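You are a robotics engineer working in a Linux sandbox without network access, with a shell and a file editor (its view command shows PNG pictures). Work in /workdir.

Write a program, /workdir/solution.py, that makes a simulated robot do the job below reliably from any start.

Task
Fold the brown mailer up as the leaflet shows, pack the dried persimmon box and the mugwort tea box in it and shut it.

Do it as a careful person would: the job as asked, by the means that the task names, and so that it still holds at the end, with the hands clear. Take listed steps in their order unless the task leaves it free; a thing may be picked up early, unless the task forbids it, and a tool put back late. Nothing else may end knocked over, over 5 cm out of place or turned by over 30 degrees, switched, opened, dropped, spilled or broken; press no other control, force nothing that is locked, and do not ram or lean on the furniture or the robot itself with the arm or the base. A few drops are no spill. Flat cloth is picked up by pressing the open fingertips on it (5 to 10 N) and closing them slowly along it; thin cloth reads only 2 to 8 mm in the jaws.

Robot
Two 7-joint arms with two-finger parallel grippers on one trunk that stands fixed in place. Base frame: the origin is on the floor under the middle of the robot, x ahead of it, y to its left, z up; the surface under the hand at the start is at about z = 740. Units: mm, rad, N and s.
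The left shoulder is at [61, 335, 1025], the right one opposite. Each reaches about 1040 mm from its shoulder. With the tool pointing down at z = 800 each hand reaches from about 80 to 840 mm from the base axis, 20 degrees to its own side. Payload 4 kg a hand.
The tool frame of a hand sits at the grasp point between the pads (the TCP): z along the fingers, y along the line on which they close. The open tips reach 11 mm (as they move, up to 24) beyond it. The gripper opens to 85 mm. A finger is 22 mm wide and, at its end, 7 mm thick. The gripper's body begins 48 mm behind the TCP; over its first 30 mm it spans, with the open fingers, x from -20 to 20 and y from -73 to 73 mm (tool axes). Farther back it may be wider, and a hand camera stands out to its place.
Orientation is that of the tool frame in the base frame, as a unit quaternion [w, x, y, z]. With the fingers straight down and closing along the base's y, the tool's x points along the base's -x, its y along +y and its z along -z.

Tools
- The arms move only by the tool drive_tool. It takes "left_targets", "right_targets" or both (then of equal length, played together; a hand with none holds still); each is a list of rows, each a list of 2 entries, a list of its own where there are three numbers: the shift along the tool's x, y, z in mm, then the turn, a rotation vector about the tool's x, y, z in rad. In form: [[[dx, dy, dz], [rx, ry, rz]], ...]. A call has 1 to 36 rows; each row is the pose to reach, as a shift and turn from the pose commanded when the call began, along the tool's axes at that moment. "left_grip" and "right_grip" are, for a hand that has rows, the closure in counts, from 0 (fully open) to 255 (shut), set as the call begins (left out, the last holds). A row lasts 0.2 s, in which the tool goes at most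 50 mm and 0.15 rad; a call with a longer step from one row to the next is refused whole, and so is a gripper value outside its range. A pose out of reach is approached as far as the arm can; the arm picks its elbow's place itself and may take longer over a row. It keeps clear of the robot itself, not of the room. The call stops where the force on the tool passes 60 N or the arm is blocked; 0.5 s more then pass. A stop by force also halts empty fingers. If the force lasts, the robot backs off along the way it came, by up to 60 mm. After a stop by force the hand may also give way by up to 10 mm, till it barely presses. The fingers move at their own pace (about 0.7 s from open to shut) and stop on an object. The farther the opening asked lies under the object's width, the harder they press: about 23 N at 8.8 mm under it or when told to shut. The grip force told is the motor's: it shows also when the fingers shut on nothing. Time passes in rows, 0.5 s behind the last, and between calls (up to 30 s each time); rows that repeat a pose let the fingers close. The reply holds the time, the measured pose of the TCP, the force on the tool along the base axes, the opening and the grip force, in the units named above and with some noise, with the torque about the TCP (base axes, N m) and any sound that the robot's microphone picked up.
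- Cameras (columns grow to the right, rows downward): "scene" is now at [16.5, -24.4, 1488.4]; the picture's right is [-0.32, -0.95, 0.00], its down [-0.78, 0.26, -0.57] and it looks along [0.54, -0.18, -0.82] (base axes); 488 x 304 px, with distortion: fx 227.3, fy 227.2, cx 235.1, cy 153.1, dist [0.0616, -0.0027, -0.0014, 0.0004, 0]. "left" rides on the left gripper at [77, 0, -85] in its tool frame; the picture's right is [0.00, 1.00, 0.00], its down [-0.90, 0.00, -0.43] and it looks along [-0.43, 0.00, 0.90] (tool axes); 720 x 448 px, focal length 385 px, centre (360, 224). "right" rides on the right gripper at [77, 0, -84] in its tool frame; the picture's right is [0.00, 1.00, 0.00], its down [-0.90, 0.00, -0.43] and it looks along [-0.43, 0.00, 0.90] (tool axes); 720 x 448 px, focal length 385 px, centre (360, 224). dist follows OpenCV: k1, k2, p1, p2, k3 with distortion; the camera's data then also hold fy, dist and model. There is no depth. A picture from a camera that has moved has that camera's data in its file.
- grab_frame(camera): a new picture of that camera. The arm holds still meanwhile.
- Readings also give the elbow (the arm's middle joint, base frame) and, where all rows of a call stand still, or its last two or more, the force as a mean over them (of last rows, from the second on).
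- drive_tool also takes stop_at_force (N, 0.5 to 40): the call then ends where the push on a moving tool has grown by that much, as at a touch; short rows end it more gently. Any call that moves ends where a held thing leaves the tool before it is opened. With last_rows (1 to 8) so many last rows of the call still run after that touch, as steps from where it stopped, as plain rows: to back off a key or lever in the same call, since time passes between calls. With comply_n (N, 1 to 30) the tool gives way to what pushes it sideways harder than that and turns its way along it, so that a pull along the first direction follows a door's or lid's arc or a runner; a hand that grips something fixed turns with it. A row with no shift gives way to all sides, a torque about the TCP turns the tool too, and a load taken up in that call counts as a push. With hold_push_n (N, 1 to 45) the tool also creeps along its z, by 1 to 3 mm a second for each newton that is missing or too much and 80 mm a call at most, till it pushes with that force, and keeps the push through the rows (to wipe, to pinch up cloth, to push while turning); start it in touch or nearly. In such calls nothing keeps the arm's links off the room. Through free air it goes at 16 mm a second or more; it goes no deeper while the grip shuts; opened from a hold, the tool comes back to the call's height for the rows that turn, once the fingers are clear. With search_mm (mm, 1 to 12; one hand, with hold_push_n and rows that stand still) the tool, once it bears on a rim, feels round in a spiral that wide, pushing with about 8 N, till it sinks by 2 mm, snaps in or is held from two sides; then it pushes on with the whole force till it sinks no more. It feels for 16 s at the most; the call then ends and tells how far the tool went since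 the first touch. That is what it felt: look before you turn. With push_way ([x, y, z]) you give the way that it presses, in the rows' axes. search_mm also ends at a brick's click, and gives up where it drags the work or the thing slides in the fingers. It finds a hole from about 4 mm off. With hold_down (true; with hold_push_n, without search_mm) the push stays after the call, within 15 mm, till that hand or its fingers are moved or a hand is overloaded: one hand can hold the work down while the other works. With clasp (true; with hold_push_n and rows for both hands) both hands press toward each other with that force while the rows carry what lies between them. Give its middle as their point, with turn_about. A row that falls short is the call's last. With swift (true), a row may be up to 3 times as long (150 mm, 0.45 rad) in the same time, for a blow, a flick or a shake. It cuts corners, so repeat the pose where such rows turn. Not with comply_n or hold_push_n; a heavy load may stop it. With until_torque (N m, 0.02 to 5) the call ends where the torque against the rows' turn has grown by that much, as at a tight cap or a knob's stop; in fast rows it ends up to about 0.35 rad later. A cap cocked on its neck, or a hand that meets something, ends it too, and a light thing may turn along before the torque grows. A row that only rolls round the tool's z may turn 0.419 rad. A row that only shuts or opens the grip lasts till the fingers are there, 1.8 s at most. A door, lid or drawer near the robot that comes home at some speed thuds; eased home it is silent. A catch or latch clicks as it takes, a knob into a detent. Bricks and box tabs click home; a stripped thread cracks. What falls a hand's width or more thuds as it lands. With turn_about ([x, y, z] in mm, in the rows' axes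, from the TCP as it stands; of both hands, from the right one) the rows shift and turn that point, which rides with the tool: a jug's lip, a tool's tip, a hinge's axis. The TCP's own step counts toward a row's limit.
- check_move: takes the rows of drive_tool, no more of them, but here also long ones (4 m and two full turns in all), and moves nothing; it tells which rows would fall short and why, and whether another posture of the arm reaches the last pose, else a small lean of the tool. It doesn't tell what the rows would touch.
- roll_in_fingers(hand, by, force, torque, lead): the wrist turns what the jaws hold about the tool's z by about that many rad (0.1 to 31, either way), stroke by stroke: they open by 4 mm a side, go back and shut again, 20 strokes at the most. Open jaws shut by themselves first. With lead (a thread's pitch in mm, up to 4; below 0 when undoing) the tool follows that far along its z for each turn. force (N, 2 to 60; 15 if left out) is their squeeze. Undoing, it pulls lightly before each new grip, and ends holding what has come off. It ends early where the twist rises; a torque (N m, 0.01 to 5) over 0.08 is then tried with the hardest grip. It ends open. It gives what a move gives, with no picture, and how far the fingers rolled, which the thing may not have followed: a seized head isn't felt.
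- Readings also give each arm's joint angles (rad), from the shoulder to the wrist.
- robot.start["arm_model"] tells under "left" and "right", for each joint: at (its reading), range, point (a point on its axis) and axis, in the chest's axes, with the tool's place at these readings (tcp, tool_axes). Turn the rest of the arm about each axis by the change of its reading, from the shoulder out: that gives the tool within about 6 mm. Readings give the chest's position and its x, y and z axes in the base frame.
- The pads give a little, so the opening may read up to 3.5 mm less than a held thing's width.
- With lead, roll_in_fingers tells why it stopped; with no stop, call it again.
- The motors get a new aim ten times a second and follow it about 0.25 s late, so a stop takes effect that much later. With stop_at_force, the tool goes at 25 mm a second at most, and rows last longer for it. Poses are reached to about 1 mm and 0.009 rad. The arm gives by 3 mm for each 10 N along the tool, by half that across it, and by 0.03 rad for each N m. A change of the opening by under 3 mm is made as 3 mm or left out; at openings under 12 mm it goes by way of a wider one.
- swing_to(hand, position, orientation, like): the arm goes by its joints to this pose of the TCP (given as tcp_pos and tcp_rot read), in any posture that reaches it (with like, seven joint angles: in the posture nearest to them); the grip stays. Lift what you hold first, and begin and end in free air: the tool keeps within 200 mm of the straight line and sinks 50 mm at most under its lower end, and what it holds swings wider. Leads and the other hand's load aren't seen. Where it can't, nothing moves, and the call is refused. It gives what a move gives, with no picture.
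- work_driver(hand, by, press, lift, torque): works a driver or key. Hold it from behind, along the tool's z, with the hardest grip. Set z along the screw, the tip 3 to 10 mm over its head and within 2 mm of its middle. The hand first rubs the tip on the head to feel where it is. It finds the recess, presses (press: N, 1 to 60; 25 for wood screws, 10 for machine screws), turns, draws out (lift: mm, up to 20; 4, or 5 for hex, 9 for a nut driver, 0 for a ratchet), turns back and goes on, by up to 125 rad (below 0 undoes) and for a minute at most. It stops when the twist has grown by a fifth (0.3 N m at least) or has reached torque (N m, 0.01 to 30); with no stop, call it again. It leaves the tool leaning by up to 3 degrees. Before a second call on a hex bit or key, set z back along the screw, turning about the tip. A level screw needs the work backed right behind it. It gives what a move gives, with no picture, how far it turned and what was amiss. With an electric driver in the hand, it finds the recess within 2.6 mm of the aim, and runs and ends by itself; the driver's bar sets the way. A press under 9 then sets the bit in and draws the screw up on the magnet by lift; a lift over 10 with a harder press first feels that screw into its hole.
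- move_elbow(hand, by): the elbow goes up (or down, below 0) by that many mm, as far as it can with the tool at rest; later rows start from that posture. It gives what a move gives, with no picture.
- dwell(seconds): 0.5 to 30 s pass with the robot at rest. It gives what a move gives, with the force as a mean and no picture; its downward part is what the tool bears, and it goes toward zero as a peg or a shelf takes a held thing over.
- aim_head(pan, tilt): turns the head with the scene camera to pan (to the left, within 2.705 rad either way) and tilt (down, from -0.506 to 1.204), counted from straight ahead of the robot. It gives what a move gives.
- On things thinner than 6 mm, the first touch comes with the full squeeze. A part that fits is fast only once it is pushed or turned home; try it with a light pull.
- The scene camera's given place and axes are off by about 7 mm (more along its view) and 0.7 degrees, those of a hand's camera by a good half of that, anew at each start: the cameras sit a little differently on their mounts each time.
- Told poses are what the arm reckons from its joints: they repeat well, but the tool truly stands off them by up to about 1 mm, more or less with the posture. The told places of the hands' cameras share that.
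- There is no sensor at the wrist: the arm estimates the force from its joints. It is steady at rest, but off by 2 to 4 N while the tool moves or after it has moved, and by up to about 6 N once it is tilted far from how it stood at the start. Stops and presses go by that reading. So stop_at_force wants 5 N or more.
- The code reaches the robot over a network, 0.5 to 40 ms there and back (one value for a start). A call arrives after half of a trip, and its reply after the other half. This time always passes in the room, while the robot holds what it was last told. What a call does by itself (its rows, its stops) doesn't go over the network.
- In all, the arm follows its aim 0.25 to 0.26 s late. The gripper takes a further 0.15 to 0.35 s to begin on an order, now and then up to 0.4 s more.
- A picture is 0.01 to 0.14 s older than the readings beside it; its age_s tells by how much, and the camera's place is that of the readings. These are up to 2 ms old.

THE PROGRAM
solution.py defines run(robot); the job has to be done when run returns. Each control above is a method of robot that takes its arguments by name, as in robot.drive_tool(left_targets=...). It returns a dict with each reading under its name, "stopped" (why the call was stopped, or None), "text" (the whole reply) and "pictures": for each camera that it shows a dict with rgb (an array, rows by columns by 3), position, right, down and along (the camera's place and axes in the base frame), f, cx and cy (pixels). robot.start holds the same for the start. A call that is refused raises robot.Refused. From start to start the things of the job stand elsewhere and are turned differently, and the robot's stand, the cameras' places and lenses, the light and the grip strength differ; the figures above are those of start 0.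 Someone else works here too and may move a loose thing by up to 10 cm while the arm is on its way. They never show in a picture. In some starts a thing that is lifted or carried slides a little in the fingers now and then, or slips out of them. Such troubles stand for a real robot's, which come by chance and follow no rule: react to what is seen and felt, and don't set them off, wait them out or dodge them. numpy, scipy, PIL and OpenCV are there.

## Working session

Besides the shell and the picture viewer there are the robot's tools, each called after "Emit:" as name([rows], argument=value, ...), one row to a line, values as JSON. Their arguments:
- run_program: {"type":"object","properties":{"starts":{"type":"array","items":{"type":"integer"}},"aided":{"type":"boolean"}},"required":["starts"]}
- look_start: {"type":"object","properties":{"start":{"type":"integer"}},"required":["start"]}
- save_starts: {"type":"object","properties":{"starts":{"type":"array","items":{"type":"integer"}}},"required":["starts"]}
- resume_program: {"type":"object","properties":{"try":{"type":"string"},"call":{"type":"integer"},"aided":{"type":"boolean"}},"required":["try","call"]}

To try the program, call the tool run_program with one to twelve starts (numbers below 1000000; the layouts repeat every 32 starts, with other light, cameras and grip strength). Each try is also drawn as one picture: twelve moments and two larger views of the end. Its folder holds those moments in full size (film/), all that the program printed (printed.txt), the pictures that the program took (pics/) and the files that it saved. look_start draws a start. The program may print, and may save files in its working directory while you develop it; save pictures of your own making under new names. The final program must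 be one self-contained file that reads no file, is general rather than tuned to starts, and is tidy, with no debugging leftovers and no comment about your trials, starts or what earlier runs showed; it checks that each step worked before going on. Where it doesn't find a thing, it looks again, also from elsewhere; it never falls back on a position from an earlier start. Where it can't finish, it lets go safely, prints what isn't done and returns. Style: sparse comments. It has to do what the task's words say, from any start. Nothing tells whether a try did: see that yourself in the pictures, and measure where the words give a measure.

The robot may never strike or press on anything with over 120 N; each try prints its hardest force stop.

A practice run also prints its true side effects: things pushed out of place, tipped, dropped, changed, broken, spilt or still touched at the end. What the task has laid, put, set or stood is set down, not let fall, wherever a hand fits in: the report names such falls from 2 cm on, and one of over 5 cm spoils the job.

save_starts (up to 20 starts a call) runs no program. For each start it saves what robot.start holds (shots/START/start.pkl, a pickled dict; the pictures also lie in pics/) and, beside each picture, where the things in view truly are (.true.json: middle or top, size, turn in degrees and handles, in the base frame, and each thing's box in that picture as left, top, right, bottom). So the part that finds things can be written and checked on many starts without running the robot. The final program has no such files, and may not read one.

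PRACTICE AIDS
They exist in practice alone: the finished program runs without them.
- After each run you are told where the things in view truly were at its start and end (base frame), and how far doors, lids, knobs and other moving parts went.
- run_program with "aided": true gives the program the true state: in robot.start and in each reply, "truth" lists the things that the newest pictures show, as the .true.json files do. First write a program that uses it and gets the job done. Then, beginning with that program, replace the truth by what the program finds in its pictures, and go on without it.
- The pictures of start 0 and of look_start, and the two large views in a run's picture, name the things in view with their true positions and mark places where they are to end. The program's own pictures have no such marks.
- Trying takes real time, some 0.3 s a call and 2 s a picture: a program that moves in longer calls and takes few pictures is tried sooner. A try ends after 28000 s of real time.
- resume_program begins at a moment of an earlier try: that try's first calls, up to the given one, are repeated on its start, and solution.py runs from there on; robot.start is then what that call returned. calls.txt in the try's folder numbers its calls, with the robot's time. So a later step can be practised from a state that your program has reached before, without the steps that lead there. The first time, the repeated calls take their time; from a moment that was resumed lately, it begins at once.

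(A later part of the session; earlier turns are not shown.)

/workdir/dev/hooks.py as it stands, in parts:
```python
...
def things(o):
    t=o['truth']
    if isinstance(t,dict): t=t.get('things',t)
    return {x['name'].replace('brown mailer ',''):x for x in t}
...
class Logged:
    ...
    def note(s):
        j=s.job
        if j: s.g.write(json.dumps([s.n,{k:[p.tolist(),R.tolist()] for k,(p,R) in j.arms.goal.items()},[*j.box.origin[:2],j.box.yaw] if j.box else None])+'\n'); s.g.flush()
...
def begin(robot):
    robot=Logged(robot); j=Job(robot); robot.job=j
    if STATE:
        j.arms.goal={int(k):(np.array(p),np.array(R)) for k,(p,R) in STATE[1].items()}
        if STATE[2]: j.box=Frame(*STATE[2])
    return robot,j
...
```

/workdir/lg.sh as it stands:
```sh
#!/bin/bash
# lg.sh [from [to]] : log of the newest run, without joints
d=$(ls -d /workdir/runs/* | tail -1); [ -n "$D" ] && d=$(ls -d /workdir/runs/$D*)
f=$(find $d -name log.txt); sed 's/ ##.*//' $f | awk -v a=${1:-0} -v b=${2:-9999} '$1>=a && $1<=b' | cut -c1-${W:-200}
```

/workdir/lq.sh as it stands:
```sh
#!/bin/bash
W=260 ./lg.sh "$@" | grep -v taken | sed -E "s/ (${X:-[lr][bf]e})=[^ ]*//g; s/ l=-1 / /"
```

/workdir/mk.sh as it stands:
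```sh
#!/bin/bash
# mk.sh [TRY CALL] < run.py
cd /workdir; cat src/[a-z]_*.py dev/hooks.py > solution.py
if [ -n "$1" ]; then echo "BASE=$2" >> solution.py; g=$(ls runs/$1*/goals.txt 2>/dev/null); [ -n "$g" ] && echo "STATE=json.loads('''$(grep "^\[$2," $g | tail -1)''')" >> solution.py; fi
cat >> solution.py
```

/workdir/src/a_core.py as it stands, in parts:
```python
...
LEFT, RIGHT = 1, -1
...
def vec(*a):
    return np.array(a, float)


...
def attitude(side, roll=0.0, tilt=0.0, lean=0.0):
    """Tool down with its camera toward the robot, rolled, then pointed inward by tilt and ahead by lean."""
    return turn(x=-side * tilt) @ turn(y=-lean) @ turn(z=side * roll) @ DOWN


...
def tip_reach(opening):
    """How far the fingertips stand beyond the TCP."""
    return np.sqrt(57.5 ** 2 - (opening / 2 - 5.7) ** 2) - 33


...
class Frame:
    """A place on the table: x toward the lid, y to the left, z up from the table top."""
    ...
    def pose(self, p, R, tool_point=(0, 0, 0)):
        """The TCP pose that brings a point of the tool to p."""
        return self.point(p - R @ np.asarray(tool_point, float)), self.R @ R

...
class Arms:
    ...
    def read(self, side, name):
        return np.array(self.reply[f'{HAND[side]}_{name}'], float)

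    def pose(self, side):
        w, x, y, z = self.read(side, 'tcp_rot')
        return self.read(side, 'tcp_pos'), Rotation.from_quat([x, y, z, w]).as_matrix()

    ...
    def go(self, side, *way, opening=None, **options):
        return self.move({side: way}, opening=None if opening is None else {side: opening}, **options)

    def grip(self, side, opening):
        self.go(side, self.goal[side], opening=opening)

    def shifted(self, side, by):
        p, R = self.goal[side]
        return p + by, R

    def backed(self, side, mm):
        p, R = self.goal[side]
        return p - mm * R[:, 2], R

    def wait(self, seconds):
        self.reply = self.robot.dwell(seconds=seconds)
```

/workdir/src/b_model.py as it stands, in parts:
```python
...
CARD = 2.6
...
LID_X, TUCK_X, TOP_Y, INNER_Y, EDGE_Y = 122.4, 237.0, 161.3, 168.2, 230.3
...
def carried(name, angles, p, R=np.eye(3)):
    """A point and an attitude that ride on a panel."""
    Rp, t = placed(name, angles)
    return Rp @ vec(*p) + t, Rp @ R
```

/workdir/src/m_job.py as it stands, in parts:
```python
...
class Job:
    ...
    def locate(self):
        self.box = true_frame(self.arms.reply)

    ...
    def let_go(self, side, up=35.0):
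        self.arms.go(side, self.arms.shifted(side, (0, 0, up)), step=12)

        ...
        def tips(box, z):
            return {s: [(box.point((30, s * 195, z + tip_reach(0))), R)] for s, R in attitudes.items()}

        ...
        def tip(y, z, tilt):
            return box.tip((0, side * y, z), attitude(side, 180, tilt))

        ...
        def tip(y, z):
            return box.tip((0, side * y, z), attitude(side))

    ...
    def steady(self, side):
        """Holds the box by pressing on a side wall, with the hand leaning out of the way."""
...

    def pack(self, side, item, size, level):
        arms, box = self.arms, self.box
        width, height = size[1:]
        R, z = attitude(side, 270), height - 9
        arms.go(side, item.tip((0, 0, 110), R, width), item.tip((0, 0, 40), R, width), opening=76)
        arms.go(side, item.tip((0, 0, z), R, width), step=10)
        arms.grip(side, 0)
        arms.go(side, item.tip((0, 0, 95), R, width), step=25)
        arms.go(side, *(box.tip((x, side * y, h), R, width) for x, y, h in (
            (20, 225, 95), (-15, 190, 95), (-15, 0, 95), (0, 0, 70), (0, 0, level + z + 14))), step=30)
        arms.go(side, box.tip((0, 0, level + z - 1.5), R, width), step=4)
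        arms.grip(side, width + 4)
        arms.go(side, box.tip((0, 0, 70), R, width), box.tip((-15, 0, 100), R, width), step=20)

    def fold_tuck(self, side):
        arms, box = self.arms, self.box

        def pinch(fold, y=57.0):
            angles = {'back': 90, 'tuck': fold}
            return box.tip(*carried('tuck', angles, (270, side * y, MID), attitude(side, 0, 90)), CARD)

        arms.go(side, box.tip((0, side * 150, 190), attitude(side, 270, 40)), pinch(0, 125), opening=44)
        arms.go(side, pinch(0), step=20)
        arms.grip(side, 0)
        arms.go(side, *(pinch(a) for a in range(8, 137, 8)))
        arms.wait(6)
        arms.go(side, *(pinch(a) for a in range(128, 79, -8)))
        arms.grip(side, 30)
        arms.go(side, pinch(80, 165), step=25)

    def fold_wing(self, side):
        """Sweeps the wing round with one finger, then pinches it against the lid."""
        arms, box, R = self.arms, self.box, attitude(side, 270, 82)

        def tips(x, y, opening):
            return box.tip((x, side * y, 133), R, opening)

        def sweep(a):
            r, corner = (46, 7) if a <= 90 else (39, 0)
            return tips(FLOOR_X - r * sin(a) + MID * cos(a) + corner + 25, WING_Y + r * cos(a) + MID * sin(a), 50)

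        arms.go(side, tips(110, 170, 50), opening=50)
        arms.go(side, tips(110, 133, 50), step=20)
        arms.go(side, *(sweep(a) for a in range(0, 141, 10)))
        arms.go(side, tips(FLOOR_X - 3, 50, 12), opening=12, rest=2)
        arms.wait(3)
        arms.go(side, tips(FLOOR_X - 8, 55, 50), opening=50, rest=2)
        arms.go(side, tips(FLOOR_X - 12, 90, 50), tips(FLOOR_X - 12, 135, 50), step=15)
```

Emit:
resume_program(try="035_start4", call=158, aided=true)

```text
start 4: the program ran to its end; ended at 420 s after 47 calls; force stops 0; side effects: parcel right roll is still touched; picture: runs/037_start4/film.png
truly, at the start (base frame, mm): brown mailer middle [569.0, -169.0, 741.0], turned -45.0 degrees; dried persimmon box middle [643.0, 215.0, 750.0], turned -99.0 degrees; brown mailer inside top [572.0, -166.0, 743.0], turned -45.0 degrees; mugwort tea box middle [680.0, -475.0, 749.0], turned -90.0 degrees; brown mailer left inner wall middle [428.0, -28.0, 741.0], turned to 0.0 degrees (shut 90.0, open 0.0); brown mailer left wall top middle [452.0, -52.0, 741.0], turned to 0.0 degrees (shut 90.0, open 0.0); brown mailer left outer wall middle [477.0, -77.0, 741.0], turned to -0.0 degrees (shut 90.0, open 0.0); brown mailer left back ear middle [546.0, -20.0, 741.0], turned to 0.0 degrees (shut 90.0, open 0.0); brown mailer left front ear middle [420.0, -146.0, 741.0], turned to -0.0 degrees (shut 90.0, open 0.0); brown mailer front wall middle [505.0, -233.0, 741.0], turned to 0.0 degrees (shut 90.0, open 0.0); brown mailer right front ear middle [592.0, -317.0, 741.0], turned to -0.0 degrees (shut 90.0, open 0.0); brown mailer left lid wing middle [618.0, 37.0, 741.0], turned to 0.0 degrees (shut 90.0, open 0.0); brown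 mailer right outer wall middle [661.0, -260.0, 741.0], turned to -0.0 degrees (shut 90.0, open 0.0); brown mailer back wall middle [633.0, -104.0, 741.0], turned to -0.0 degrees (shut 90.0, open 0.0); brown mailer right wall top middle [686.0, -285.0, 741.0], turned to 0.0 degrees (shut 90.0, open 0.0); brown mailer right inner wall middle [710.0, -309.0, 741.0], turned to 0.0 degrees (shut 90.0, open 0.0)
truly, at the end (base frame, mm): brown mailer middle [519.0, -28.0, 741.0], turned -88.0 degrees; dried persimmon box middle [519.0, -28.0, 753.0], turned -88.0 degrees; brown mailer inside top [523.0, -28.0, 743.0], turned -88.0 degrees; mugwort tea box middle [517.0, -28.0, 772.0], turned -87.0 degrees; brown mailer right wall top middle [522.0, -122.0, 804.0], turned to 93.2 degrees (shut 90.0, open 0.0); brown mailer right outer wall middle [522.0, -126.0, 773.0], turned to 90.2 degrees (shut 90.0, open 0.0); brown mailer right inner wall middle [522.0, -119.0, 773.0], turned to 86.2 degrees (shut 90.0, open 0.0); brown mailer right lid wing middle [557.0, -112.0, 863.0], turned to 94.0 degrees (shut 90.0, open 0.0); brown mailer left lid wing middle [550.0, 59.0, 863.0], turned to 94.7 degrees (shut 90.0, open 0.0); brown mailer right back ear middle [555.0, -121.0, 771.0], turned to 89.7 degrees (shut 90.0, open 0.0); brown mailer left wall top middle [515.0, 67.0, 804.0], turned to 92.3 degrees (shut 90.0, open 0.0); brown mailer front wall middle [459.0, -30.0, 773.0], turned to 89.5 degrees (shut 90.0, open 0.0); brown mailer left back ear middle [547.0, 68.0, 772.0], turned to 89.5 degrees (shut 90.0, open 0.0); brown mailer left outer wall middle [515.0, 71.0, 773.0], turned to 89.6 degrees (shut 90.0, open 0.0); brown mailer left inner wall middle [515.0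, 64.0, 773.0], turned to 87.0 degrees (shut 90.0, open 0.0); brown mailer lid middle [577.0, -26.0, 862.0], turned to -0.3 degrees (shut 90.0, open 0.0)
truly, parts that move: brown mailer left inner wall turns from 90 (shut) to 0 (open) degrees: 0 at the start, 0 to 87 on the way, 87 at the end; brown mailer left wall top turns from 90 (shut) to 0 (open) degrees: 0 at the start, 0 to 93.1 on the way, 92.3 at the end; brown mailer left outer wall turns from 90 (shut) to 0 (open) degrees: -0 at the start, -0 to 90.4 on the way, 89.6 at the end; brown mailer left back ear turns from 90 (shut) to 0 (open) degrees: 0 at the start, 0 to 90 on the way, 89.5 at the end; brown mailer left front ear turns from 90 (shut) to 0 (open) degrees: -0 at the start, -0 to 90 on the way, 89.5 at the end; brown mailer front wall turns from 90 (shut) to 0 (open) degrees: 0 at the start, 0 to 89.8 on the way, 89.5 at the end; brown mailer right front ear turns from 90 (shut) to 0 (open) degrees: -0 at the start, -0 to 90 on the way, 89.7 at the end; brown mailer left lid wing turns from 90 (shut) to 0 (open) degrees: 0 at the start, 0 to 164.6 on the way, 94.7 at the end
```

```bash
cd /workdir && X='[lr][bf]e|[lr]iw|[lr]ow|[lr]wt' ./lq.sh 163
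```

```text
163 pack:438 t340.7 L[-1.2 0.7 28.8] F[0 0 0] o55/21 bw=88 fw=90 l=-4 rlw=2 M[514, -27, 742] 3 0 
164 pack:440 t342.0 L[0.2 0.6 17.2] F[0 0 6] o55/21 bw=87 fw=90 M[514, -27, 741] 3 0 
165 pack:441 t343.6 L[0.6 0.8 17.8] F[-1 -1 -1] o58/0 bw=87 fw=89 M[514, -27, 741] 3 0 
166 pack:442 t345.1 L[-15.3 1.8 102.2] F[0 -2 0] o60/0 bw=89 fw=89 l=-2 rlw=2 M[514, -27, 741] 3 0 
167 steady:427 t346.9 L[-24.9 89.1 80.6] F[2 -3 1] o0/17 rlw=2 M[514, -27, 741] 3 0 
168 steady:428 t348.0 L[-25.3 88.6 70.9] F[-2 0 21] o0/11 rlw=2 M[514, -27, 741] 3 0 
169 let_go:248 t349.2 R[-27.2 -88.8 96.2] F[-1 -2 0] o0/16 rlw=2 M[514, -27, 741] 3 0 
170 run:541 t350.8 R[-27.4 -231.1 109.8] F[-1 0 0] o0/16 bw=89 fw=89 l=-2 rlw=2 M[514, -27, 741] 3 0 
171 pack:434 t353.3 R[137.4 -458.2 45.7] F[-1 -2 0] o76/0 bw=89 fw=89 l=-2 M[514, -27, 741] 3 0 
172 pack:435 t354.7 R[137.3 -458.1 14.9] F[0 0 0] o76/0 bw=89 fw=89 l=-2 M[514, -27, 741] 3 0 
173 pack:436 t356.5 R[137.2 -458.1 8.5] F[0 0 2] o49/20 bw=89 fw=89 l=-2 M[514, -27, 741] 3 0 
174 pack:437 t357.8 R[136.8 -458.4 93.9] F[0 -1 0] o49/21 bw=89 fw=89 l=-2 M[514, -27, 741] 3 0 
175 pack:438 t362.5 R[-1.7 -0.6 45.7] F[1 -2 0] o49/20 bw=89 fw=89 l=-4 M[514, -27, 741] 3 0 
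176 pack:440 t363.8 R[-1.0 -0.9 31.2] F[-2 -1 5] o50/21 bw=89 fw=89 l=-5 M[514, -27, 741] 3 0 
177 pack:441 t364.9 R[-1.7 -1.1 30.9] F[-2 -1 1] o54/0 bw=89 fw=89 l=-4 M[514, -27, 741] 3 0 
178 pack:442 t366.3 R[-15.9 -0.9 100.8] F[0 -1 0] o54/0 bw=89 fw=89 M[514, -28, 741] 3 0 
179 fold_tuck:451 t369.4 R[57.7 -129.0 212.1] F[-4 -3 1] o44/0 bw=89 fw=89 rlw=3 M[514, -28, 741] 3 0 
180 fold_tuck:452 t370.7 R[57.2 -59.9 212.5] F[-5 -3 0] o44/0 bw=89 fw=89 rlw=3 M[514, -28, 741] 3 0 
181 fold_tuck:453 t372.2 R[57.5 -57.8 212.4] F[-5 -3 1] o3/16 bw=89 fw=89 l=2 rlw=3 tf=-1 M[515, -28, 741] 3 0 
182 fold_tuck:454 t376.3 R[33.9 -57.9 155.9] F[-6 -4 4] o3/16 fw=89 l=3 rlw=-28 tf=134 M[515, -28, 741] 4 0 
183 fold_tuck:455 t382.8 L[-24.2 88.5 70.3] F[-2 1 20] o0/11 R[34.0 -58.0 156.0] F[-6 -3 4] o3/16 fw=89 l=3 rlw=-27 tf=134 M[515, -28, 741] 4 0 
184 fold_tuck:456 t384.7 R[25.2 -57.8 185.2] F[-5 -4 1] o3/16 bw=90 fw=89 l=2 rlw=-4 tf=78 M[515, -28, 741] 3 0 
185 fold_tuck:457 t386.1 R[25.0 -58.4 185.4] F[-5 -4 0] o30/0 bw=90 fw=89 l=1 rlw=-4 tf=78 M[515, -28, 741] 3 0 
186 fold_tuck:458 t387.6 R[25.0 -166.6 185.0] F[-4 -4 0] o30/0 bw=90 fw=89 l=1 rlw=-4 tf=78 M[515, -28, 741] 3 0 
187 fold_wing:471 t390.3 R[109.6 -170.9 133.4] F[-5 -4 0] o50/0 bw=90 fw=90 l=1 rlw=-4 tf=78 M[515, -28, 741] 3 0 
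188 fold_wing:472 t391.3 R[108.9 -133.9 132.5] F[-4 -4 -1] o50/0 bw=90 fw=90 l=1 rlw=-4 M[515, -28, 741] 3 0 
189 fold_wing:473 t394.8 R[56.2 -58.9 133.6] F[-4 -4 0] o50/1 rlw=137 tf=78 M[515, -28, 741] 3 0 
190 fold_wing:474 t395.9 R[55.2 -51.2 134.1] F[-4 -4 3] o14/2 rlw=164 tf=78 M[515, -28, 741] 3 0 
191 fold_wing:475 t399.5 L[-23.9 88.4 70.2] F[-2 1 20] o0/10 R[55.1 -51.2 133.9] F[-4 -4 4] o13/1 rlw=164 tf=78 M[515, -28, 741] 3 0 
192 fold_wing:476 t400.6 R[49.7 -56.0 133.0] F[-4 -4 0] o50/0 rlw=133 tf=78 M[515, -28, 741] 3 0 
193 fold_wing:477 t402.3 R[45.6 -135.4 133.5] F[-4 -3 0] o50/0 fw=90 rlw=94 M[515, -28, 741] 3 0 
195 steady:427 t404.3 R[-26.4 -89.0 78.8] F[-2 -2 1] o0/17 rlw=94 M[515, -28, 741] 3 0 
196 steady:428 t405.4 R[-25.8 -88.1 71.9] F[-7 -4 23] o0/11 rlw=94 M[515, -28, 741] 3 0 
197 let_go:248 t406.6 L[-25.4 89.5 96.3] F[2 -3 0] o0/17 rlw=94 M[515, -28, 741] 3 0 
198 fold_wing:471 t408.5 L[109.9 171.1 133.7] F[1 -2 2] o50/0 bw=89 fw=90 llw=1 rlw=94 tf=78 M[519, -28, 741] 2 0 
199 fold_wing:472 t409.4 L[109.3 134.2 133.5] F[0 -1 2] o50/0 bw=89 fw=90 llw=1 rlw=94 M[519, -28, 741] 2 0 
200 fold_wing:473 t412.9 L[57.1 59.9 134.1] F[0 0 2] o51/0 llw=132 rlw=94 tf=78 M[519, -28, 742] 2 0 
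201 fold_wing:474 t414.1 L[56.2 52.2 134.2] F[2 -1 2] o13/3 llw=164 l=1 rlw=94 tf=78 M[519, -28, 742] 2 0 
202 fold_wing:475 t417.6 L[55.9 52.2 134.1] F[2 -1 2] o13/2 R[-25.0 -86.9 71.6] F[-6 -3 22] o0/11 llw=165 l=1 rlw=94 tf=78 M[519, -28, 742] 2 0 
203 fold_wing:476 t418.7 L[50.4 56.3 133.4] F[1 -1 2] o50/1 llw=132 rlw=94 tf=78 M[519, -28, 741] 2 0 
204 fold_wing:477 t420.4 L[46.3 136.3 133.8] F[1 -2 2] o50/0 fw=90 llw=95 rlw=94 M[519, -28, 741] 2 0 
```

```bash
cd /workdir && python3 - <<'E'
s=open('src/m_job.py').read()
s=s.replace("""        arms.go(side, tips(110, 170, 50), opening=50)
""","""        arms.go(side, tips(-10, 185, 50), tips(110, 175, 50), opening=50)
""")
s+='''
    def shut_lid(self, side):
        """One hand's jaws sit astride the tuck's crease and steer it in; the other presses the lid home."""
        arms, box, other = self.arms, self.box, -side

        def astride(lid, tuck, opening, lean=0.0):
            p, _ = carried('tuck', {'back': 90, 'lid': lid, 'tuck': tuck}, (TUCK_X + 34, side * 22, 0))
            return box.pose(p, attitude(side, 270, 0, lean), (0, -side * opening / 2, tip_reach(opening)))

        def on_lid(lid, above=0.0):
            p, _ = carried('lid', {'back': 90, 'lid': lid}, (LID_X + 85, other * 62, 0))
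            return box.pose(p + vec(0, 0, above), attitude(other, 270, 25), (11, 0, tip_reach(0)))

        arms.go(side, box.tip((40, side * 170, 235), attitude(side, 270, 40)), astride(0, 10, 60), opening=60)
        arms.go(side, box.tip((40, side * 22, 225), attitude(side, 270), 60), astride(0, 65, 60), step=20)
        arms.go(side, *(astride(0, a, 60) for a in range(70, 119, 6)))
        arms.go(side, astride(4, 118, 35), opening=35, step=4, rest=1)
        arms.go(side, *(astride(a, 118, 35) for a in range(8, 25, 4)))
        arms.go(other, arms.shifted(other, (0, 0, 30)), box.tip((-15, other * 150, 150), attitude(other, 270, 25)))
        arms.go(side, *(astride(a, 118, 40, (a - 24) * 0.55) for a in range(28, 69, 4)), opening=40)
        arms.go(other, on_lid(68, 25), on_lid(68, 8), on_lid(69), step=20)
        arms.go(side, arms.backed(side, 60), opening=48, step=12)
        arms.go(other, *(on_lid(a) for a in range(72, 91, 2)), on_lid(90, -5), on_lid(90, -10))
        arms.wait(8)
        self.let_go(other, 50)
        arms.wait(3)
'''
s=s.replace("astride(0, 10, 60), opening=60)\n        arms.go(side, box.tip((40, side * 22, 225), attitude(side, 270), 60), astride(0, 65, 60), step=20)",
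 "box.tip((50, side * 22, 225), attitude(side, 270), 60),\n                opening=60)\n        arms.go(side, astride(0, 65, 60), step=15)")
open('src/m_job.py','w').write(s)
E
cat > run2.py <<'E'
DEC=1
def run(robot):
    robot,j=begin(robot); j.locate(); box=j.box; arms=j.arms
    try:
        j.shut_lid(LEFT); robot.grab_frame(camera='scene')
    except Failed as e: print(e)
    robot.note()
E
./mk.sh 037 204 < run2.py
```

```text
(no output)
```

Emit:
resume_program(try="037_start4", call=204, aided=true)

```text
start 4: the program ran to its end; ended at 456 s after 14 calls; force stops 0; side effects: parcel flap is still touched; parcel persimmons was dropped, not set down; dried persimmon box was let fall 5 cm into its place; mugwort tea box was let fall 3 cm into its place; picture: runs/038_start4/film.png
truly, at the start (base frame, mm): brown mailer middle [569.0, -169.0, 741.0], turned -45.0 degrees; dried persimmon box middle [643.0, 215.0, 750.0], turned -99.0 degrees; brown mailer inside top [572.0, -166.0, 743.0], turned -45.0 degrees; mugwort tea box middle [680.0, -475.0, 749.0], turned -90.0 degrees; brown mailer left inner wall middle [428.0, -28.0, 741.0], turned to 0.0 degrees (shut 90.0, open 0.0); brown mailer left wall top middle [452.0, -52.0, 741.0], turned to 0.0 degrees (shut 90.0, open 0.0); brown mailer left outer wall middle [477.0, -77.0, 741.0], turned to -0.0 degrees (shut 90.0, open 0.0); brown mailer left back ear middle [546.0, -20.0, 741.0], turned to 0.0 degrees (shut 90.0, open 0.0); brown mailer left front ear middle [420.0, -146.0, 741.0], turned to -0.0 degrees (shut 90.0, open 0.0); brown mailer front wall middle [505.0, -233.0, 741.0], turned to 0.0 degrees (shut 90.0, open 0.0); brown mailer right front ear middle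 [592.0, -317.0, 741.0], turned to -0.0 degrees (shut 90.0, open 0.0); brown mailer left lid wing middle [618.0, 37.0, 741.0], turned to 0.0 degrees (shut 90.0, open 0.0); brown mailer right outer wall middle [661.0, -260.0, 741.0], turned to -0.0 degrees (shut 90.0, open 0.0); brown mailer back wall middle [633.0, -104.0, 741.0], turned to -0.0 degrees (shut 90.0, open 0.0); brown mailer right wall top middle [686.0, -285.0, 741.0], turned to 0.0 degrees (shut 90.0, open 0.0); brown mailer right inner wall middle [710.0, -309.0, 741.0], turned to 0.0 degrees (shut 90.0, open 0.0)
truly, at the end (base frame, mm): brown mailer middle [543.0, -34.0, 742.0], turned -93.0 degrees; dried persimmon box middle [647.0, 214.0, 750.0], turned -102.0 degrees; brown mailer inside top [547.0, -34.0, 743.0], turned -93.0 degrees; mugwort tea box middle [676.0, -475.0, 749.0], turned -90.0 degrees; brown mailer tuck flap middle [468.0, -29.0, 855.0], turned to -7.4 degrees (shut 90.0, open 0.0); brown mailer right lid wing middle [541.0, -144.0, 829.0], turned to -14.8 degrees (shut 90.0, open 0.0); brown mailer right wall top middle [537.0, -129.0, 804.0], turned to 93.6 degrees (shut 90.0, open 0.0); brown mailer lid middle [547.0, -34.0, 823.0], turned to 69.8 degrees (shut 90.0, open 0.0); brown mailer right inner wall middle [538.0, -125.0, 773.0], turned to 85.7 degrees (shut 90.0, open 0.0); brown mailer right outer wall middle [537.0, -132.0, 773.0], turned to 89.6 degrees (shut 90.0, open 0.0); brown mailer front wall middle [484.0, -30.0, 773.0], turned to 89.7 degrees (shut 90.0, open 0.0); brown mailer right back ear middle [570.0, -131.0, 771.0], turned to 89.5 degrees (shut 90.0, open 0.0); brown mailer left lid wing middle [554.0, 75.0, 829.0], turned to -13.5 degrees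 (shut 90.0, open 0.0); brown mailer left wall top middle [549.0, 61.0, 804.0], turned to 94.9 degrees (shut 90.0, open 0.0); brown mailer left front ear middle [516.0, 63.0, 772.0], turned to 89.5 degrees (shut 90.0, open 0.0); brown mailer back wall middle [601.0, -37.0, 773.0], turned to 91.1 degrees (shut 90.0, open 0.0)
truly, parts that move: brown mailer left inner wall turns from 90 (shut) to 0 (open) degrees: 0 at the start, 0 to 87.3 on the way, 85.4 at the end; brown mailer left wall top turns from 90 (shut) to 0 (open) degrees: 0 at the start, 0 to 95 on the way, 94.9 at the end; brown mailer left outer wall turns from 90 (shut) to 0 (open) degrees: -0 at the start, -0 to 89.6 on the way, 89.6 at the end; brown mailer left back ear turns from 90 (shut) to 0 (open) degrees: 0 at the start, 0 to 89.5 on the way, 89.5 at the end; brown mailer left front ear turns from 90 (shut) to 0 (open) degrees: -0 at the start, -0 to 89.5 on the way, 89.5 at the end; brown mailer front wall turns from 90 (shut) to 0 (open) degrees: 0 at the start, 0 to 89.8 on the way, 89.7 at the end; brown mailer right front ear turns from 90 (shut) to 0 (open) degrees: -0 at the start, -0 to 90.1 on the way, 89.5 at the end; brown mailer left lid wing turns from 90 (shut) to 0 (open) degrees: 0 at the start, -25.2 to 23.1 on the way, -13.5 at the end
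```

```bash
cd /workdir && X='[lr][bf]e|[lr]iw|[lr]ow|[lr]wt' ./lq.sh 163
```

```text
205 shut_lid:491 t424.7 L[51.5 23.5 226.8] F[1 0 0] o61/0 bw=90.8 fw=89.7 llw=7.7 l=1.2 rlw=10.6 M[524, -29, 741] 1 0 
206 shut_lid:493 t425.8 L[59.6 23.6 196.8] F[2 -1 1] o61/0 bw=90.8 fw=89.7 llw=7.7 l=1.2 rlw=10.6 M[524, -29, 741] 1 0 
207 shut_lid:494 t428.1 L[60.2 23.2 169.3] F[0 -1 5] o61/0 bw=90.7 fw=89.7 llw=7.7 rlw=10.6 M[524, -29, 741] 1 0 
208 shut_lid:495 t429.9 L[39.8 23.2 164.7] F[2 -1 0] o35/0 bw=91.1 fw=89.7 llw=7.7 l=2.6 rlw=10.6 tf=1.2 M[524, -29, 741] 1 0 
209 shut_lid:496 t431.4 L[12.1 22.7 158.8] F[1 1 18] o36/2 bw=91.2 fw=89.7 llw=7.7 l=15.7 rlw=-1.4 tf=-9.3 M[524, -29, 741] 1 0 
210 shut_lid:497 t432.5 R[-17.3 -150.7 158.5] F[-2 -2 1] o0/17 bw=91.2 fw=89.7 llw=7.7 l=16.0 rlw=2.1 tf=-9.9 M[524, -29, 741] 1 0 
211 shut_lid:498 t435.3 L[-25.4 21.8 89.6] F[-1 1 8] o43/4 bw=91.0 fw=89.7 llw=-10.0 l=67.9 rlw=-12.5 tf=-23.0 M[546, -30, 741] 1 0 
212 shut_lid:499 t437.6 R[-20.9 -53.0 110.3] F[0 -1 4] o0/17 fw=89.7 llw=-10.6 l=68.8 rlw=-13.2 tf=-24.3 M[546, -30, 741] 1 0 
213 shut_lid:500 t439.1 L[-51.6 23.0 140.8] F[2 2 -1] o48/0 bw=91.0 fw=89.7 llw=-10.0 l=67.9 rlw=-12.7 tf=-11.1 M[546, -30, 742] -1 0 
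214 shut_lid:501 t442.0 R[-27.1 -53.1 71.9] F[-2 -3 8] o0/11 bw=91.0 fw=89.7 llw=-25.2 l=88.4 rlw=-27.4 tf=-7.9 M[548, -32, 741] -2 0 
215 shut_lid:502 t450.6 L[-51.2 23.1 140.7] F[1 1 0] o48/0 R[-27.1 -53.1 71.9] F[-2 -3 8] o0/11 bw=91.0 fw=89.7 llw=-25.2 l=88.4 rlw=-27.4 tf=-8.0 M[548, -32, 741] -2 0 
216 let_go:248 t452.2 R[-28.4 -53.2 119.7] F[-2 -2 2] o0/17 fw=89.7 llw=-13.5 l=69.8 rlw=-14.8 tf=-7.5 M[543, -34, 742] -3 0 
217 shut_lid:504 t455.8 L[-51.1 23.0 140.7] F[2 1 0] o48/0 R[-28.3 -53.2 119.7] F[-2 -2 2] o0/17 fw=89.7 llw=-13.5 l=69.8 rlw=-14.8 tf=-7.4 M[543, -34, 742] -3 0 
```

View /workdir/runs/038_start4/film.png

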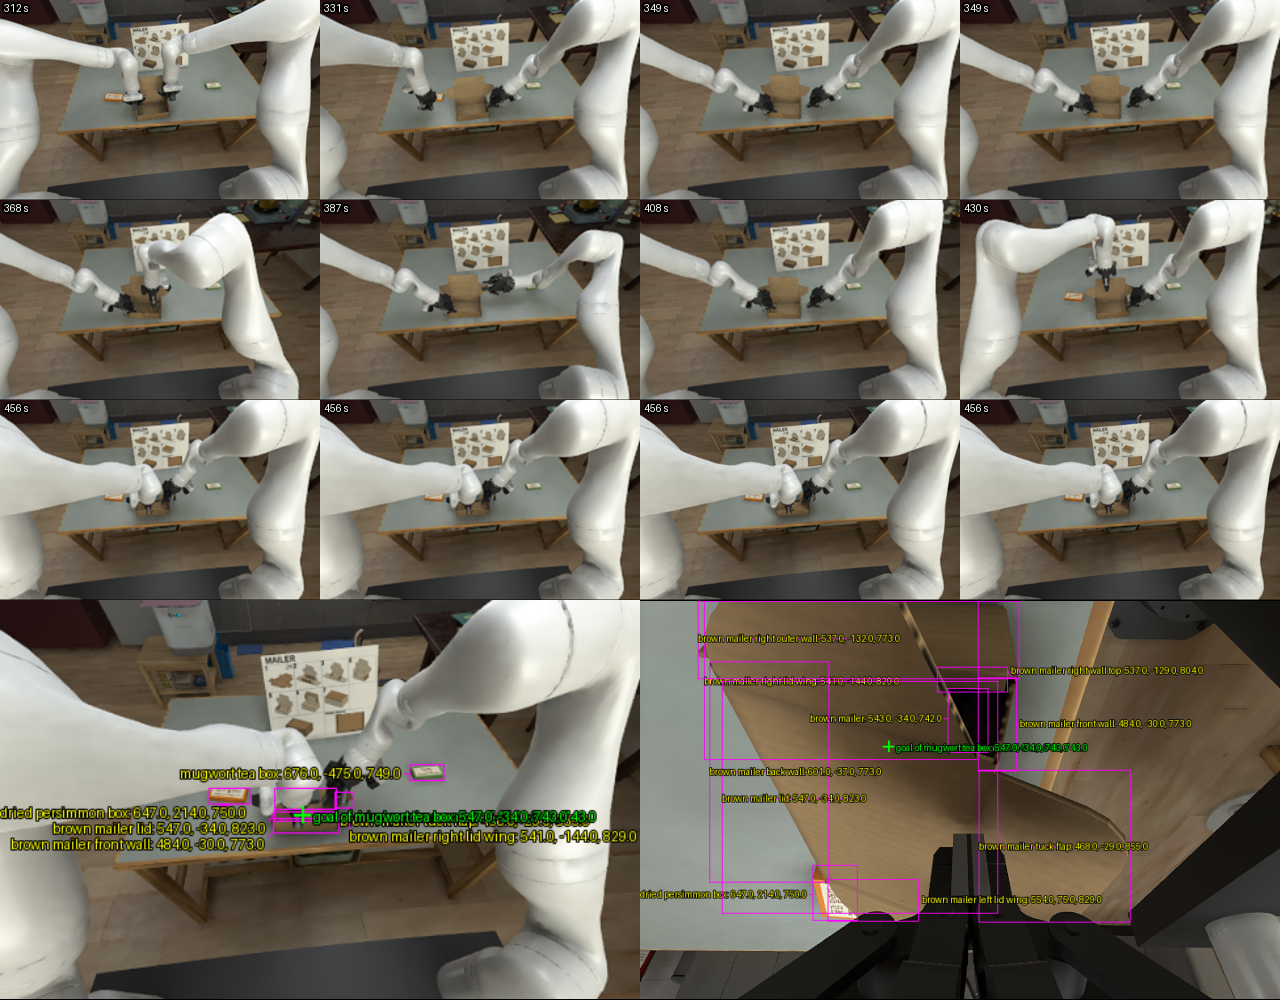

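```bash
cd /workdir && paste <(sed -n '150,206p' runs/037_start4/calls.txt | cut -c1-50) <(sed -n '150,206p' runs/038_start4/calls.txt | cut -c1-80) | awk 'NR%2==0'
```

```text
151 308.5 s drive_tool	151 308.5 s drive_tool
153 312.4 s drive_tool	153 312.4 s drive_tool
155 321.6 s drive_tool	155 321.6 s drive_tool
157 323.8 s drive_tool	157 323.8 s drive_tool
159 332.5 s drive_tool	159 332.5 s drive_tool
161 335.4 s drive_tool	161 335.4 s drive_tool
163 340.7 s drive_tool	163 341.4 s drive_tool
165 343.6 s drive_tool	165 344.2 s drive_tool
167 346.9 s drive_tool	167 347.7 s drive_tool
169 349.2 s drive_tool	169 349.9 s drive_tool
171 353.3 s drive_tool	171 353.8 s drive_tool
173 356.5 s drive_tool	173 357.1 s drive_tool
175 362.5 s drive_tool	175 363.6 s drive_tool
177 364.9 s drive_tool	177 366.4 s drive_tool
179 369.4 s drive_tool	179 370.8 s drive_tool
181 372.2 s drive_tool	181 373.5 s drive_tool
183 382.8 s dwell	183 383.9 s dwell
185 386.1 s drive_tool	185 387.3 s drive_tool
187 390.3 s drive_tool	187 391.6 s drive_tool
189 394.8 s drive_tool	189 396.0 s drive_tool
191 399.5 s dwell	191 400.7 s dwell
193 402.3 s drive_tool	193 403.6 s drive_tool
195 404.3 s drive_tool	195 405.6 s drive_tool
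197 406.6 s drive_tool	197 407.9 s drive_tool
199 409.4 s drive_tool	199 410.8 s drive_tool
201 414.1 s drive_tool	201 415.4 s drive_tool
203 418.7 s drive_tool	203 420.1 s drive_tool
205 420.5 s grab_frame	205 424.7 s drive_tool
```

```bash
cd /workdir && for r in 035 036 037 038; do sed -n '159,166p' runs/${r}_start4/calls.txt | cut -d' ' -f1,2 | tr '\n' ' '; echo; done; head -3 runs/038_start4/calls.txt; cat runs/038_start4/printed.txt | head; cat > run2.py <<'E'
DEC=1
def run(robot):
    print(robot.start['text'][:900]); print([ (t['name'],t['centre']) for t in things(robot.start).values() if 'box' in t['name']])
E
./mk.sh 037 162 < run2.py
```

```text
159 332.5 160 333.6 161 335.4 162 336.9 163 340.0 164 341.6 165 342.7 166 344.2 
159 332.5 160 333.6 161 335.2 162 336.6 163 340.5 164 342.3 165 343.4 166 345.0 
159 332.5 160 333.6 161 335.4 162 336.8 163 340.7 164 342.0 165 343.6 166 345.1 
159 332.5 160 333.6 161 335.4 162 337.4 163 341.4 164 342.7 165 344.2 166 345.9 
1 5.2 s drive_tool
2 6.3 s drive_tool
3 7.3 s drive_tool
```

Emit:
resume_program(try="038_start4", call=162, aided=true)

```text
start 4: the program ran to its end; ended at 337 s after 0 calls; force stops 0; side effects: parcel right roll is still touched; parcel persimmons is still touched; picture: runs/039_start4/film.png
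truly, at the start (base frame, mm): brown mailer middle [569.0, -169.0, 741.0], turned -45.0 degrees; dried persimmon box middle [643.0, 215.0, 750.0], turned -99.0 degrees; brown mailer inside top [572.0, -166.0, 743.0], turned -45.0 degrees; mugwort tea box middle [680.0, -475.0, 749.0], turned -90.0 degrees; brown mailer left inner wall middle [428.0, -28.0, 741.0], turned to 0.0 degrees (shut 90.0, open 0.0); brown mailer left wall top middle [452.0, -52.0, 741.0], turned to 0.0 degrees (shut 90.0, open 0.0); brown mailer left outer wall middle [477.0, -77.0, 741.0], turned to -0.0 degrees (shut 90.0, open 0.0); brown mailer left back ear middle [546.0, -20.0, 741.0], turned to 0.0 degrees (shut 90.0, open 0.0); brown mailer left front ear middle [420.0, -146.0, 741.0], turned to -0.0 degrees (shut 90.0, open 0.0); brown mailer front wall middle [505.0, -233.0, 741.0], turned to 0.0 degrees (shut 90.0, open 0.0); brown mailer right front ear middle [592.0, -317.0, 741.0], turned to -0.0 degrees (shut 90.0, open 0.0); brown mailer left lid wing middle [618.0, 37.0, 741.0], turned to 0.0 degrees (shut 90.0, open 0.0); brown mailer right outer wall middle [661.0, -260.0, 741.0], turned to -0.0 degrees (shut 90.0, open 0.0); brown mailer back wall middle [633.0, -104.0, 741.0], turned to -0.0 degrees (shut 90.0, open 0.0); brown mailer right wall top middle [686.0, -285.0, 741.0], turned to 0.0 degrees (shut 90.0, open 0.0); brown mailer right inner wall middle [710.0, -309.0, 741.0], turned to 0.0 degrees (shut 90.0, open 0.0)
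truly, at the end (base frame, mm): brown mailer middle [514.0, -27.0, 741.0], turned -87.0 degrees; dried persimmon box middle [642.0, 215.0, 834.0], turned -99.0 degrees; brown mailer inside top [518.0, -27.0, 743.0], turned -87.0 degrees; mugwort tea box middle [680.0, -475.0, 749.0], turned -90.0 degrees; brown mailer right wall top middle [519.0, -122.0, 804.0], turned to 93.3 degrees (shut 90.0, open 0.0); brown mailer right outer wall middle [519.0, -125.0, 773.0], turned to 89.7 degrees (shut 90.0, open 0.0); brown mailer right inner wall middle [519.0, -118.0, 773.0], turned to 86.1 degrees (shut 90.0, open 0.0); brown mailer right back ear middle [552.0, -120.0, 772.0], turned to 89.5 degrees (shut 90.0, open 0.0); brown mailer right lid wing middle [581.0, -134.0, 863.0], turned to 2.1 degrees (shut 90.0, open 0.0); brown mailer front wall middle [455.0, -31.0, 773.0], turned to 89.8 degrees (shut 90.0, open 0.0); brown mailer lid middle [575.0, -24.0, 862.0], turned to -1.3 degrees (shut 90.0, open 0.0); brown mailer back wall middle [573.0, -24.0, 773.0], turned to 89.4 degrees (shut 90.0, open 0.0); brown mailer left lid wing middle [569.0, 87.0, 863.0], turned to 0.1 degrees (shut 90.0, open 0.0); brown mailer tuck flap middle [578.0, -23.0, 947.0], turned to 0.1 degrees (shut 90.0, open 0.0); brown mailer left back ear middle [541.0, 70.0, 772.0], turned to 89.5 degrees (shut 90.0, open 0.0); brown mailer left wall top middle [508.0, 68.0, 804.0], turned to 93.0 degrees (shut 90.0, open 0.0)
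truly, parts that move: brown mailer left inner wall turns from 90 (shut) to 0 (open) degrees: 0 at the start, 0 to 86.3 on the way, 86.3 at the end; brown mailer left wall top turns from 90 (shut) to 0 (open) degrees: 0 at the start, 0 to 93.1 on the way, 93 at the end; brown mailer left outer wall turns from 90 (shut) to 0 (open) degrees: -0 at the start, -0 to 89.6 on the way, 89.6 at the end; brown mailer left back ear turns from 90 (shut) to 0 (open) degrees: 0 at the start, 0 to 89.5 on the way, 89.5 at the end; brown mailer left front ear turns from 90 (shut) to 0 (open) degrees: -0 at the start, -0 to 89.5 on the way, 89.5 at the end; brown mailer front wall turns from 90 (shut) to 0 (open) degrees: 0 at the start, 0 to 89.8 on the way, 89.8 at the end; brown mailer right front ear turns from 90 (shut) to 0 (open) degrees: -0 at the start, -0 to 89.8 on the way, 89.5 at the end; brown mailer left lid wing turns from 90 (shut) to 0 (open) degrees: 0 at the start, 0 to 0.1 on the way, 0.1 at the end
time: 336.8
left_tcp_pos: [642.8, 216.4, 855.6]
left_tcp_rot: [0.001, 0.76, 0.65, -0.002]
left_ft_force: [0.1, 0.0, -0.1]
left_wrist_torque: [0.2, 0.03, 0.07]
left_opening: 54.8
left_grip_force: 20.9
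left_joint angles: [0.293, 0.841, 0.213, 1.201, -0.18, 1.119, -1.484]
left_elbow: [362.9, 244.0, 1303.9]
right_tcp_pos: [492.8, -129.9, 831.6]
right_tcp_rot: [-0.212, 0.692, -0.654, -0.221]
right_ft_force: [-5.7, -4.4, 22.0]
right_wrist_torque: [0.28, -0.32, 0.05]
right_opening: 0.0
right_grip_force: 11.2
right_joint angles: [0.152, 0.702, 0.162, 1.871, -1.011, 0.902, -0.756]
right_elbow: [330.2, -294.1, 1344.9]
left joints allow a turn about the tool's z of: [5.236, -1.92]
chest position: [-0.2, 0.0, 1024.5]
chest axes: [[1.0, 0.0, 0.0004], [0.0, 1.0, -0.0001], [-0.0004, 0.0001, 1.0]]
head pan, tilt: [-0.087, 0.915]
[('dried persimmon box', [642.0, 215.0, 834.0]), ('mugwort tea box', [680.0, -475.0, 749.0])]
```

```bash
cd /workdir; cat runs/039*/printed.txt; tail -4 runs/039*/calls.txt
```

```text
time: 336.8
left_tcp_pos: [642.8, 216.4, 855.6]
left_tcp_rot: [0.001, 0.76, 0.65, -0.002]
left_ft_force: [0.1, 0.0, -0.1]
left_wrist_torque: [0.2, 0.03, 0.07]
left_opening: 54.8
left_grip_force: 20.9
left_joint angles: [0.293, 0.841, 0.213, 1.201, -0.18, 1.119, -1.484]
left_elbow: [362.9, 244.0, 1303.9]
right_tcp_pos: [492.8, -129.9, 831.6]
right_tcp_rot: [-0.212, 0.692, -0.654, -0.221]
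right_ft_force: [-5.7, -4.4, 22.0]
right_wrist_torque: [0.28, -0.32, 0.05]
right_opening: 0.0
right_grip_force: 11.2
right_joint angles: [0.152, 0.702, 0.162, 1.871, -1.011, 0.902, -0.756]
right_elbow: [330.2, -294.1, 1344.9]
left joints allow a turn about the tool's z of: [5.236, -1.92]
chest position: [-0.2, 0.0, 1024.5]
chest axes: [[1.0, 0.0, 0.0004], [0.0, 1.0, -0.0001], [-0.0004, 0.0001, 1.0]]
head pan, tilt: [-0.087, 0.915]
[('dried persimmon box', [642.0, 215.0, 834.0]), ('mugwort tea box', [680.0, -475.0, 749.0])]
159 332.5 s drive_tool
160 333.6 s drive_tool
161 335.4 s drive_tool
162 336.8 s drive_tool
```

```bash
cd /workdir && python3 - <<'E'
s=open('src/m_job.py').read()
a=s.index("    def pack("); b=s.index("    def fold_tuck(")
s=s[:a]+'''    def pack(self, side, item, size, level):
        arms, box = self.arms, self.box
        width, height = size[1:]
        R, z = attitude(side, 270), 4.0
        arms.go(side, item.tip((0, 0, 110), R, width), item.tip((0, 0, 40), R, width), opening=76)
        arms.go(side, item.tip((0, 0, z), R, width), step=10)
        arms.grip(side, 0)
        arms.go(side, item.tip((0, 0, z + 18), R, width), step=10)
        arms.go(side, *(box.tip((x, side * y, z + h), R, width) for x, y, h in (
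            (20, 225, 18), (-12, 200, 25), (-12, 180, 82), (-12, 0, 82), (3.5, 0, 60), (3.5, 0, level + 20))), step=30)
        arms.go(side, box.tip((3.5, 0, level + z - 2), R, width), step=5)
        arms.go(side, arms.goal[side], opening=width + 4, rest=2)
        arms.go(side, box.tip((3.5, 0, 65), R, width), box.tip((-15, 0, 100), R, width), step=20)

'''+s[b:]
open('src/m_job.py','w').write(s)
E
cat > run2.py <<'E'
def run(robot):
    robot,j=begin(robot); j.locate(); box=j.box; arms=j.arms
    try:
        j.pack(LEFT,Frame(643,215,-9),(120,55,20),CARD)
        j.steady(LEFT); j.let_go(RIGHT); j.locate()
        arms.go(RIGHT,box.tip((-25,-230,110),attitude(RIGHT,270,0)))
        j.pack(RIGHT,Frame(680,-475,0),(100,50,18),CARD+20)
        j.fold_tuck(RIGHT); j.fold_wing(RIGHT)
        j.steady(RIGHT); j.let_go(LEFT); j.locate(); j.fold_wing(LEFT); j.locate()
        j.shut_lid(LEFT)
    except Failed as e: print(e)
    robot.note()
E
./mk.sh 035 158 < run2.py
```

```text
(no output)
```

Emit:
resume_program(try="035_start4", call=158, aided=true)

```text
start 4: the program ran to its end; ended at 460 s after 58 calls; force stops 0; side effects: none; picture: runs/040_start4/film.png
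truly, at the start (base frame, mm): brown mailer middle [569.0, -169.0, 741.0], turned -45.0 degrees; dried persimmon box middle [643.0, 215.0, 750.0], turned -99.0 degrees; brown mailer inside top [572.0, -166.0, 743.0], turned -45.0 degrees; mugwort tea box middle [680.0, -475.0, 749.0], turned -90.0 degrees; brown mailer left inner wall middle [428.0, -28.0, 741.0], turned to 0.0 degrees (shut 90.0, open 0.0); brown mailer left wall top middle [452.0, -52.0, 741.0], turned to 0.0 degrees (shut 90.0, open 0.0); brown mailer left outer wall middle [477.0, -77.0, 741.0], turned to -0.0 degrees (shut 90.0, open 0.0); brown mailer left back ear middle [546.0, -20.0, 741.0], turned to 0.0 degrees (shut 90.0, open 0.0); brown mailer left front ear middle [420.0, -146.0, 741.0], turned to -0.0 degrees (shut 90.0, open 0.0); brown mailer front wall middle [505.0, -233.0, 741.0], turned to 0.0 degrees (shut 90.0, open 0.0); brown mailer right front ear middle [592.0, -317.0, 741.0], turned to -0.0 degrees (shut 90.0, open 0.0); brown mailer left lid wing middle [618.0, 37.0, 741.0], turned to 0.0 degrees (shut 90.0, open 0.0); brown mailer right outer wall middle [661.0, -260.0, 741.0], turned to -0.0 degrees (shut 90.0, open 0.0); brown mailer back wall middle [633.0, -104.0, 741.0], turned to -0.0 degrees (shut 90.0, open 0.0); brown mailer right wall top middle [686.0, -285.0, 741.0], turned to 0.0 degrees (shut 90.0, open 0.0); brown mailer right inner wall middle [710.0, -309.0, 741.0], turned to 0.0 degrees (shut 90.0, open 0.0)
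truly, at the end (base frame, mm): brown mailer middle [523.0, -27.0, 741.0], turned -88.0 degrees; dried persimmon box middle [524.0, -27.0, 753.0], turned -88.0 degrees; brown mailer inside top [527.0, -27.0, 743.0], turned -88.0 degrees; brown mailer right wall top middle [527.0, -122.0, 804.0], turned to 93.0 degrees (shut 90.0, open 0.0); brown mailer right lid wing middle [527.0, -112.0, 780.0], turned to 93.7 degrees (shut 90.0, open 0.0); brown mailer lid middle [524.0, -27.0, 804.0], turned to 90.1 degrees (shut 90.0, open 0.0); brown mailer right inner wall middle [527.0, -118.0, 773.0], turned to 86.4 degrees (shut 90.0, open 0.0); brown mailer right outer wall middle [527.0, -125.0, 773.0], turned to 89.6 degrees (shut 90.0, open 0.0); brown mailer tuck flap middle [467.0, -29.0, 774.0], turned to 89.5 degrees (shut 90.0, open 0.0); brown mailer front wall middle [464.0, -29.0, 773.0], turned to 89.3 degrees (shut 90.0, open 0.0); brown mailer right back ear middle [559.0, -120.0, 771.0], turned to 89.5 degrees (shut 90.0, open 0.0); brown mailer left wall top middle [519.0, 68.0, 804.0], turned to 92.2 degrees (shut 90.0, open 0.0); brown mailer left front ear middle [486.0, 67.0, 772.0], turned to 89.5 degrees (shut 90.0, open 0.0); brown mailer back wall middle [582.0, -24.0, 773.0], turned to 90.8 degrees (shut 90.0, open 0.0); brown mailer left lid wing middle [520.0, 58.0, 780.0], turned to 94.2 degrees (shut 90.0, open 0.0); brown mailer left inner wall middle [519.0, 65.0, 773.0], turned to 87.2 degrees (shut 90.0, open 0.0)
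truly, parts that move: brown mailer left inner wall turns from 90 (shut) to 0 (open) degrees: 0 at the start, 0 to 87.2 on the way, 87.2 at the end; brown mailer left wall top turns from 90 (shut) to 0 (open) degrees: 0 at the start, 0 to 93.1 on the way, 92.2 at the end; brown mailer left outer wall turns from 90 (shut) to 0 (open) degrees: -0 at the start, -0 to 90.4 on the way, 89.6 at the end; brown mailer left back ear turns from 90 (shut) to 0 (open) degrees: 0 at the start, 0 to 90 on the way, 89.5 at the end; brown mailer left front ear turns from 90 (shut) to 0 (open) degrees: -0 at the start, -0 to 90 on the way, 89.5 at the end; brown mailer front wall turns from 90 (shut) to 0 (open) degrees: 0 at the start, 0 to 89.8 on the way, 89.3 at the end; brown mailer right front ear turns from 90 (shut) to 0 (open) degrees: -0 at the start, -0 to 90 on the way, 89.5 at the end; brown mailer left lid wing turns from 90 (shut) to 0 (open) degrees: 0 at the start, 0 to 164.1 on the way, 94.2 at the end
```

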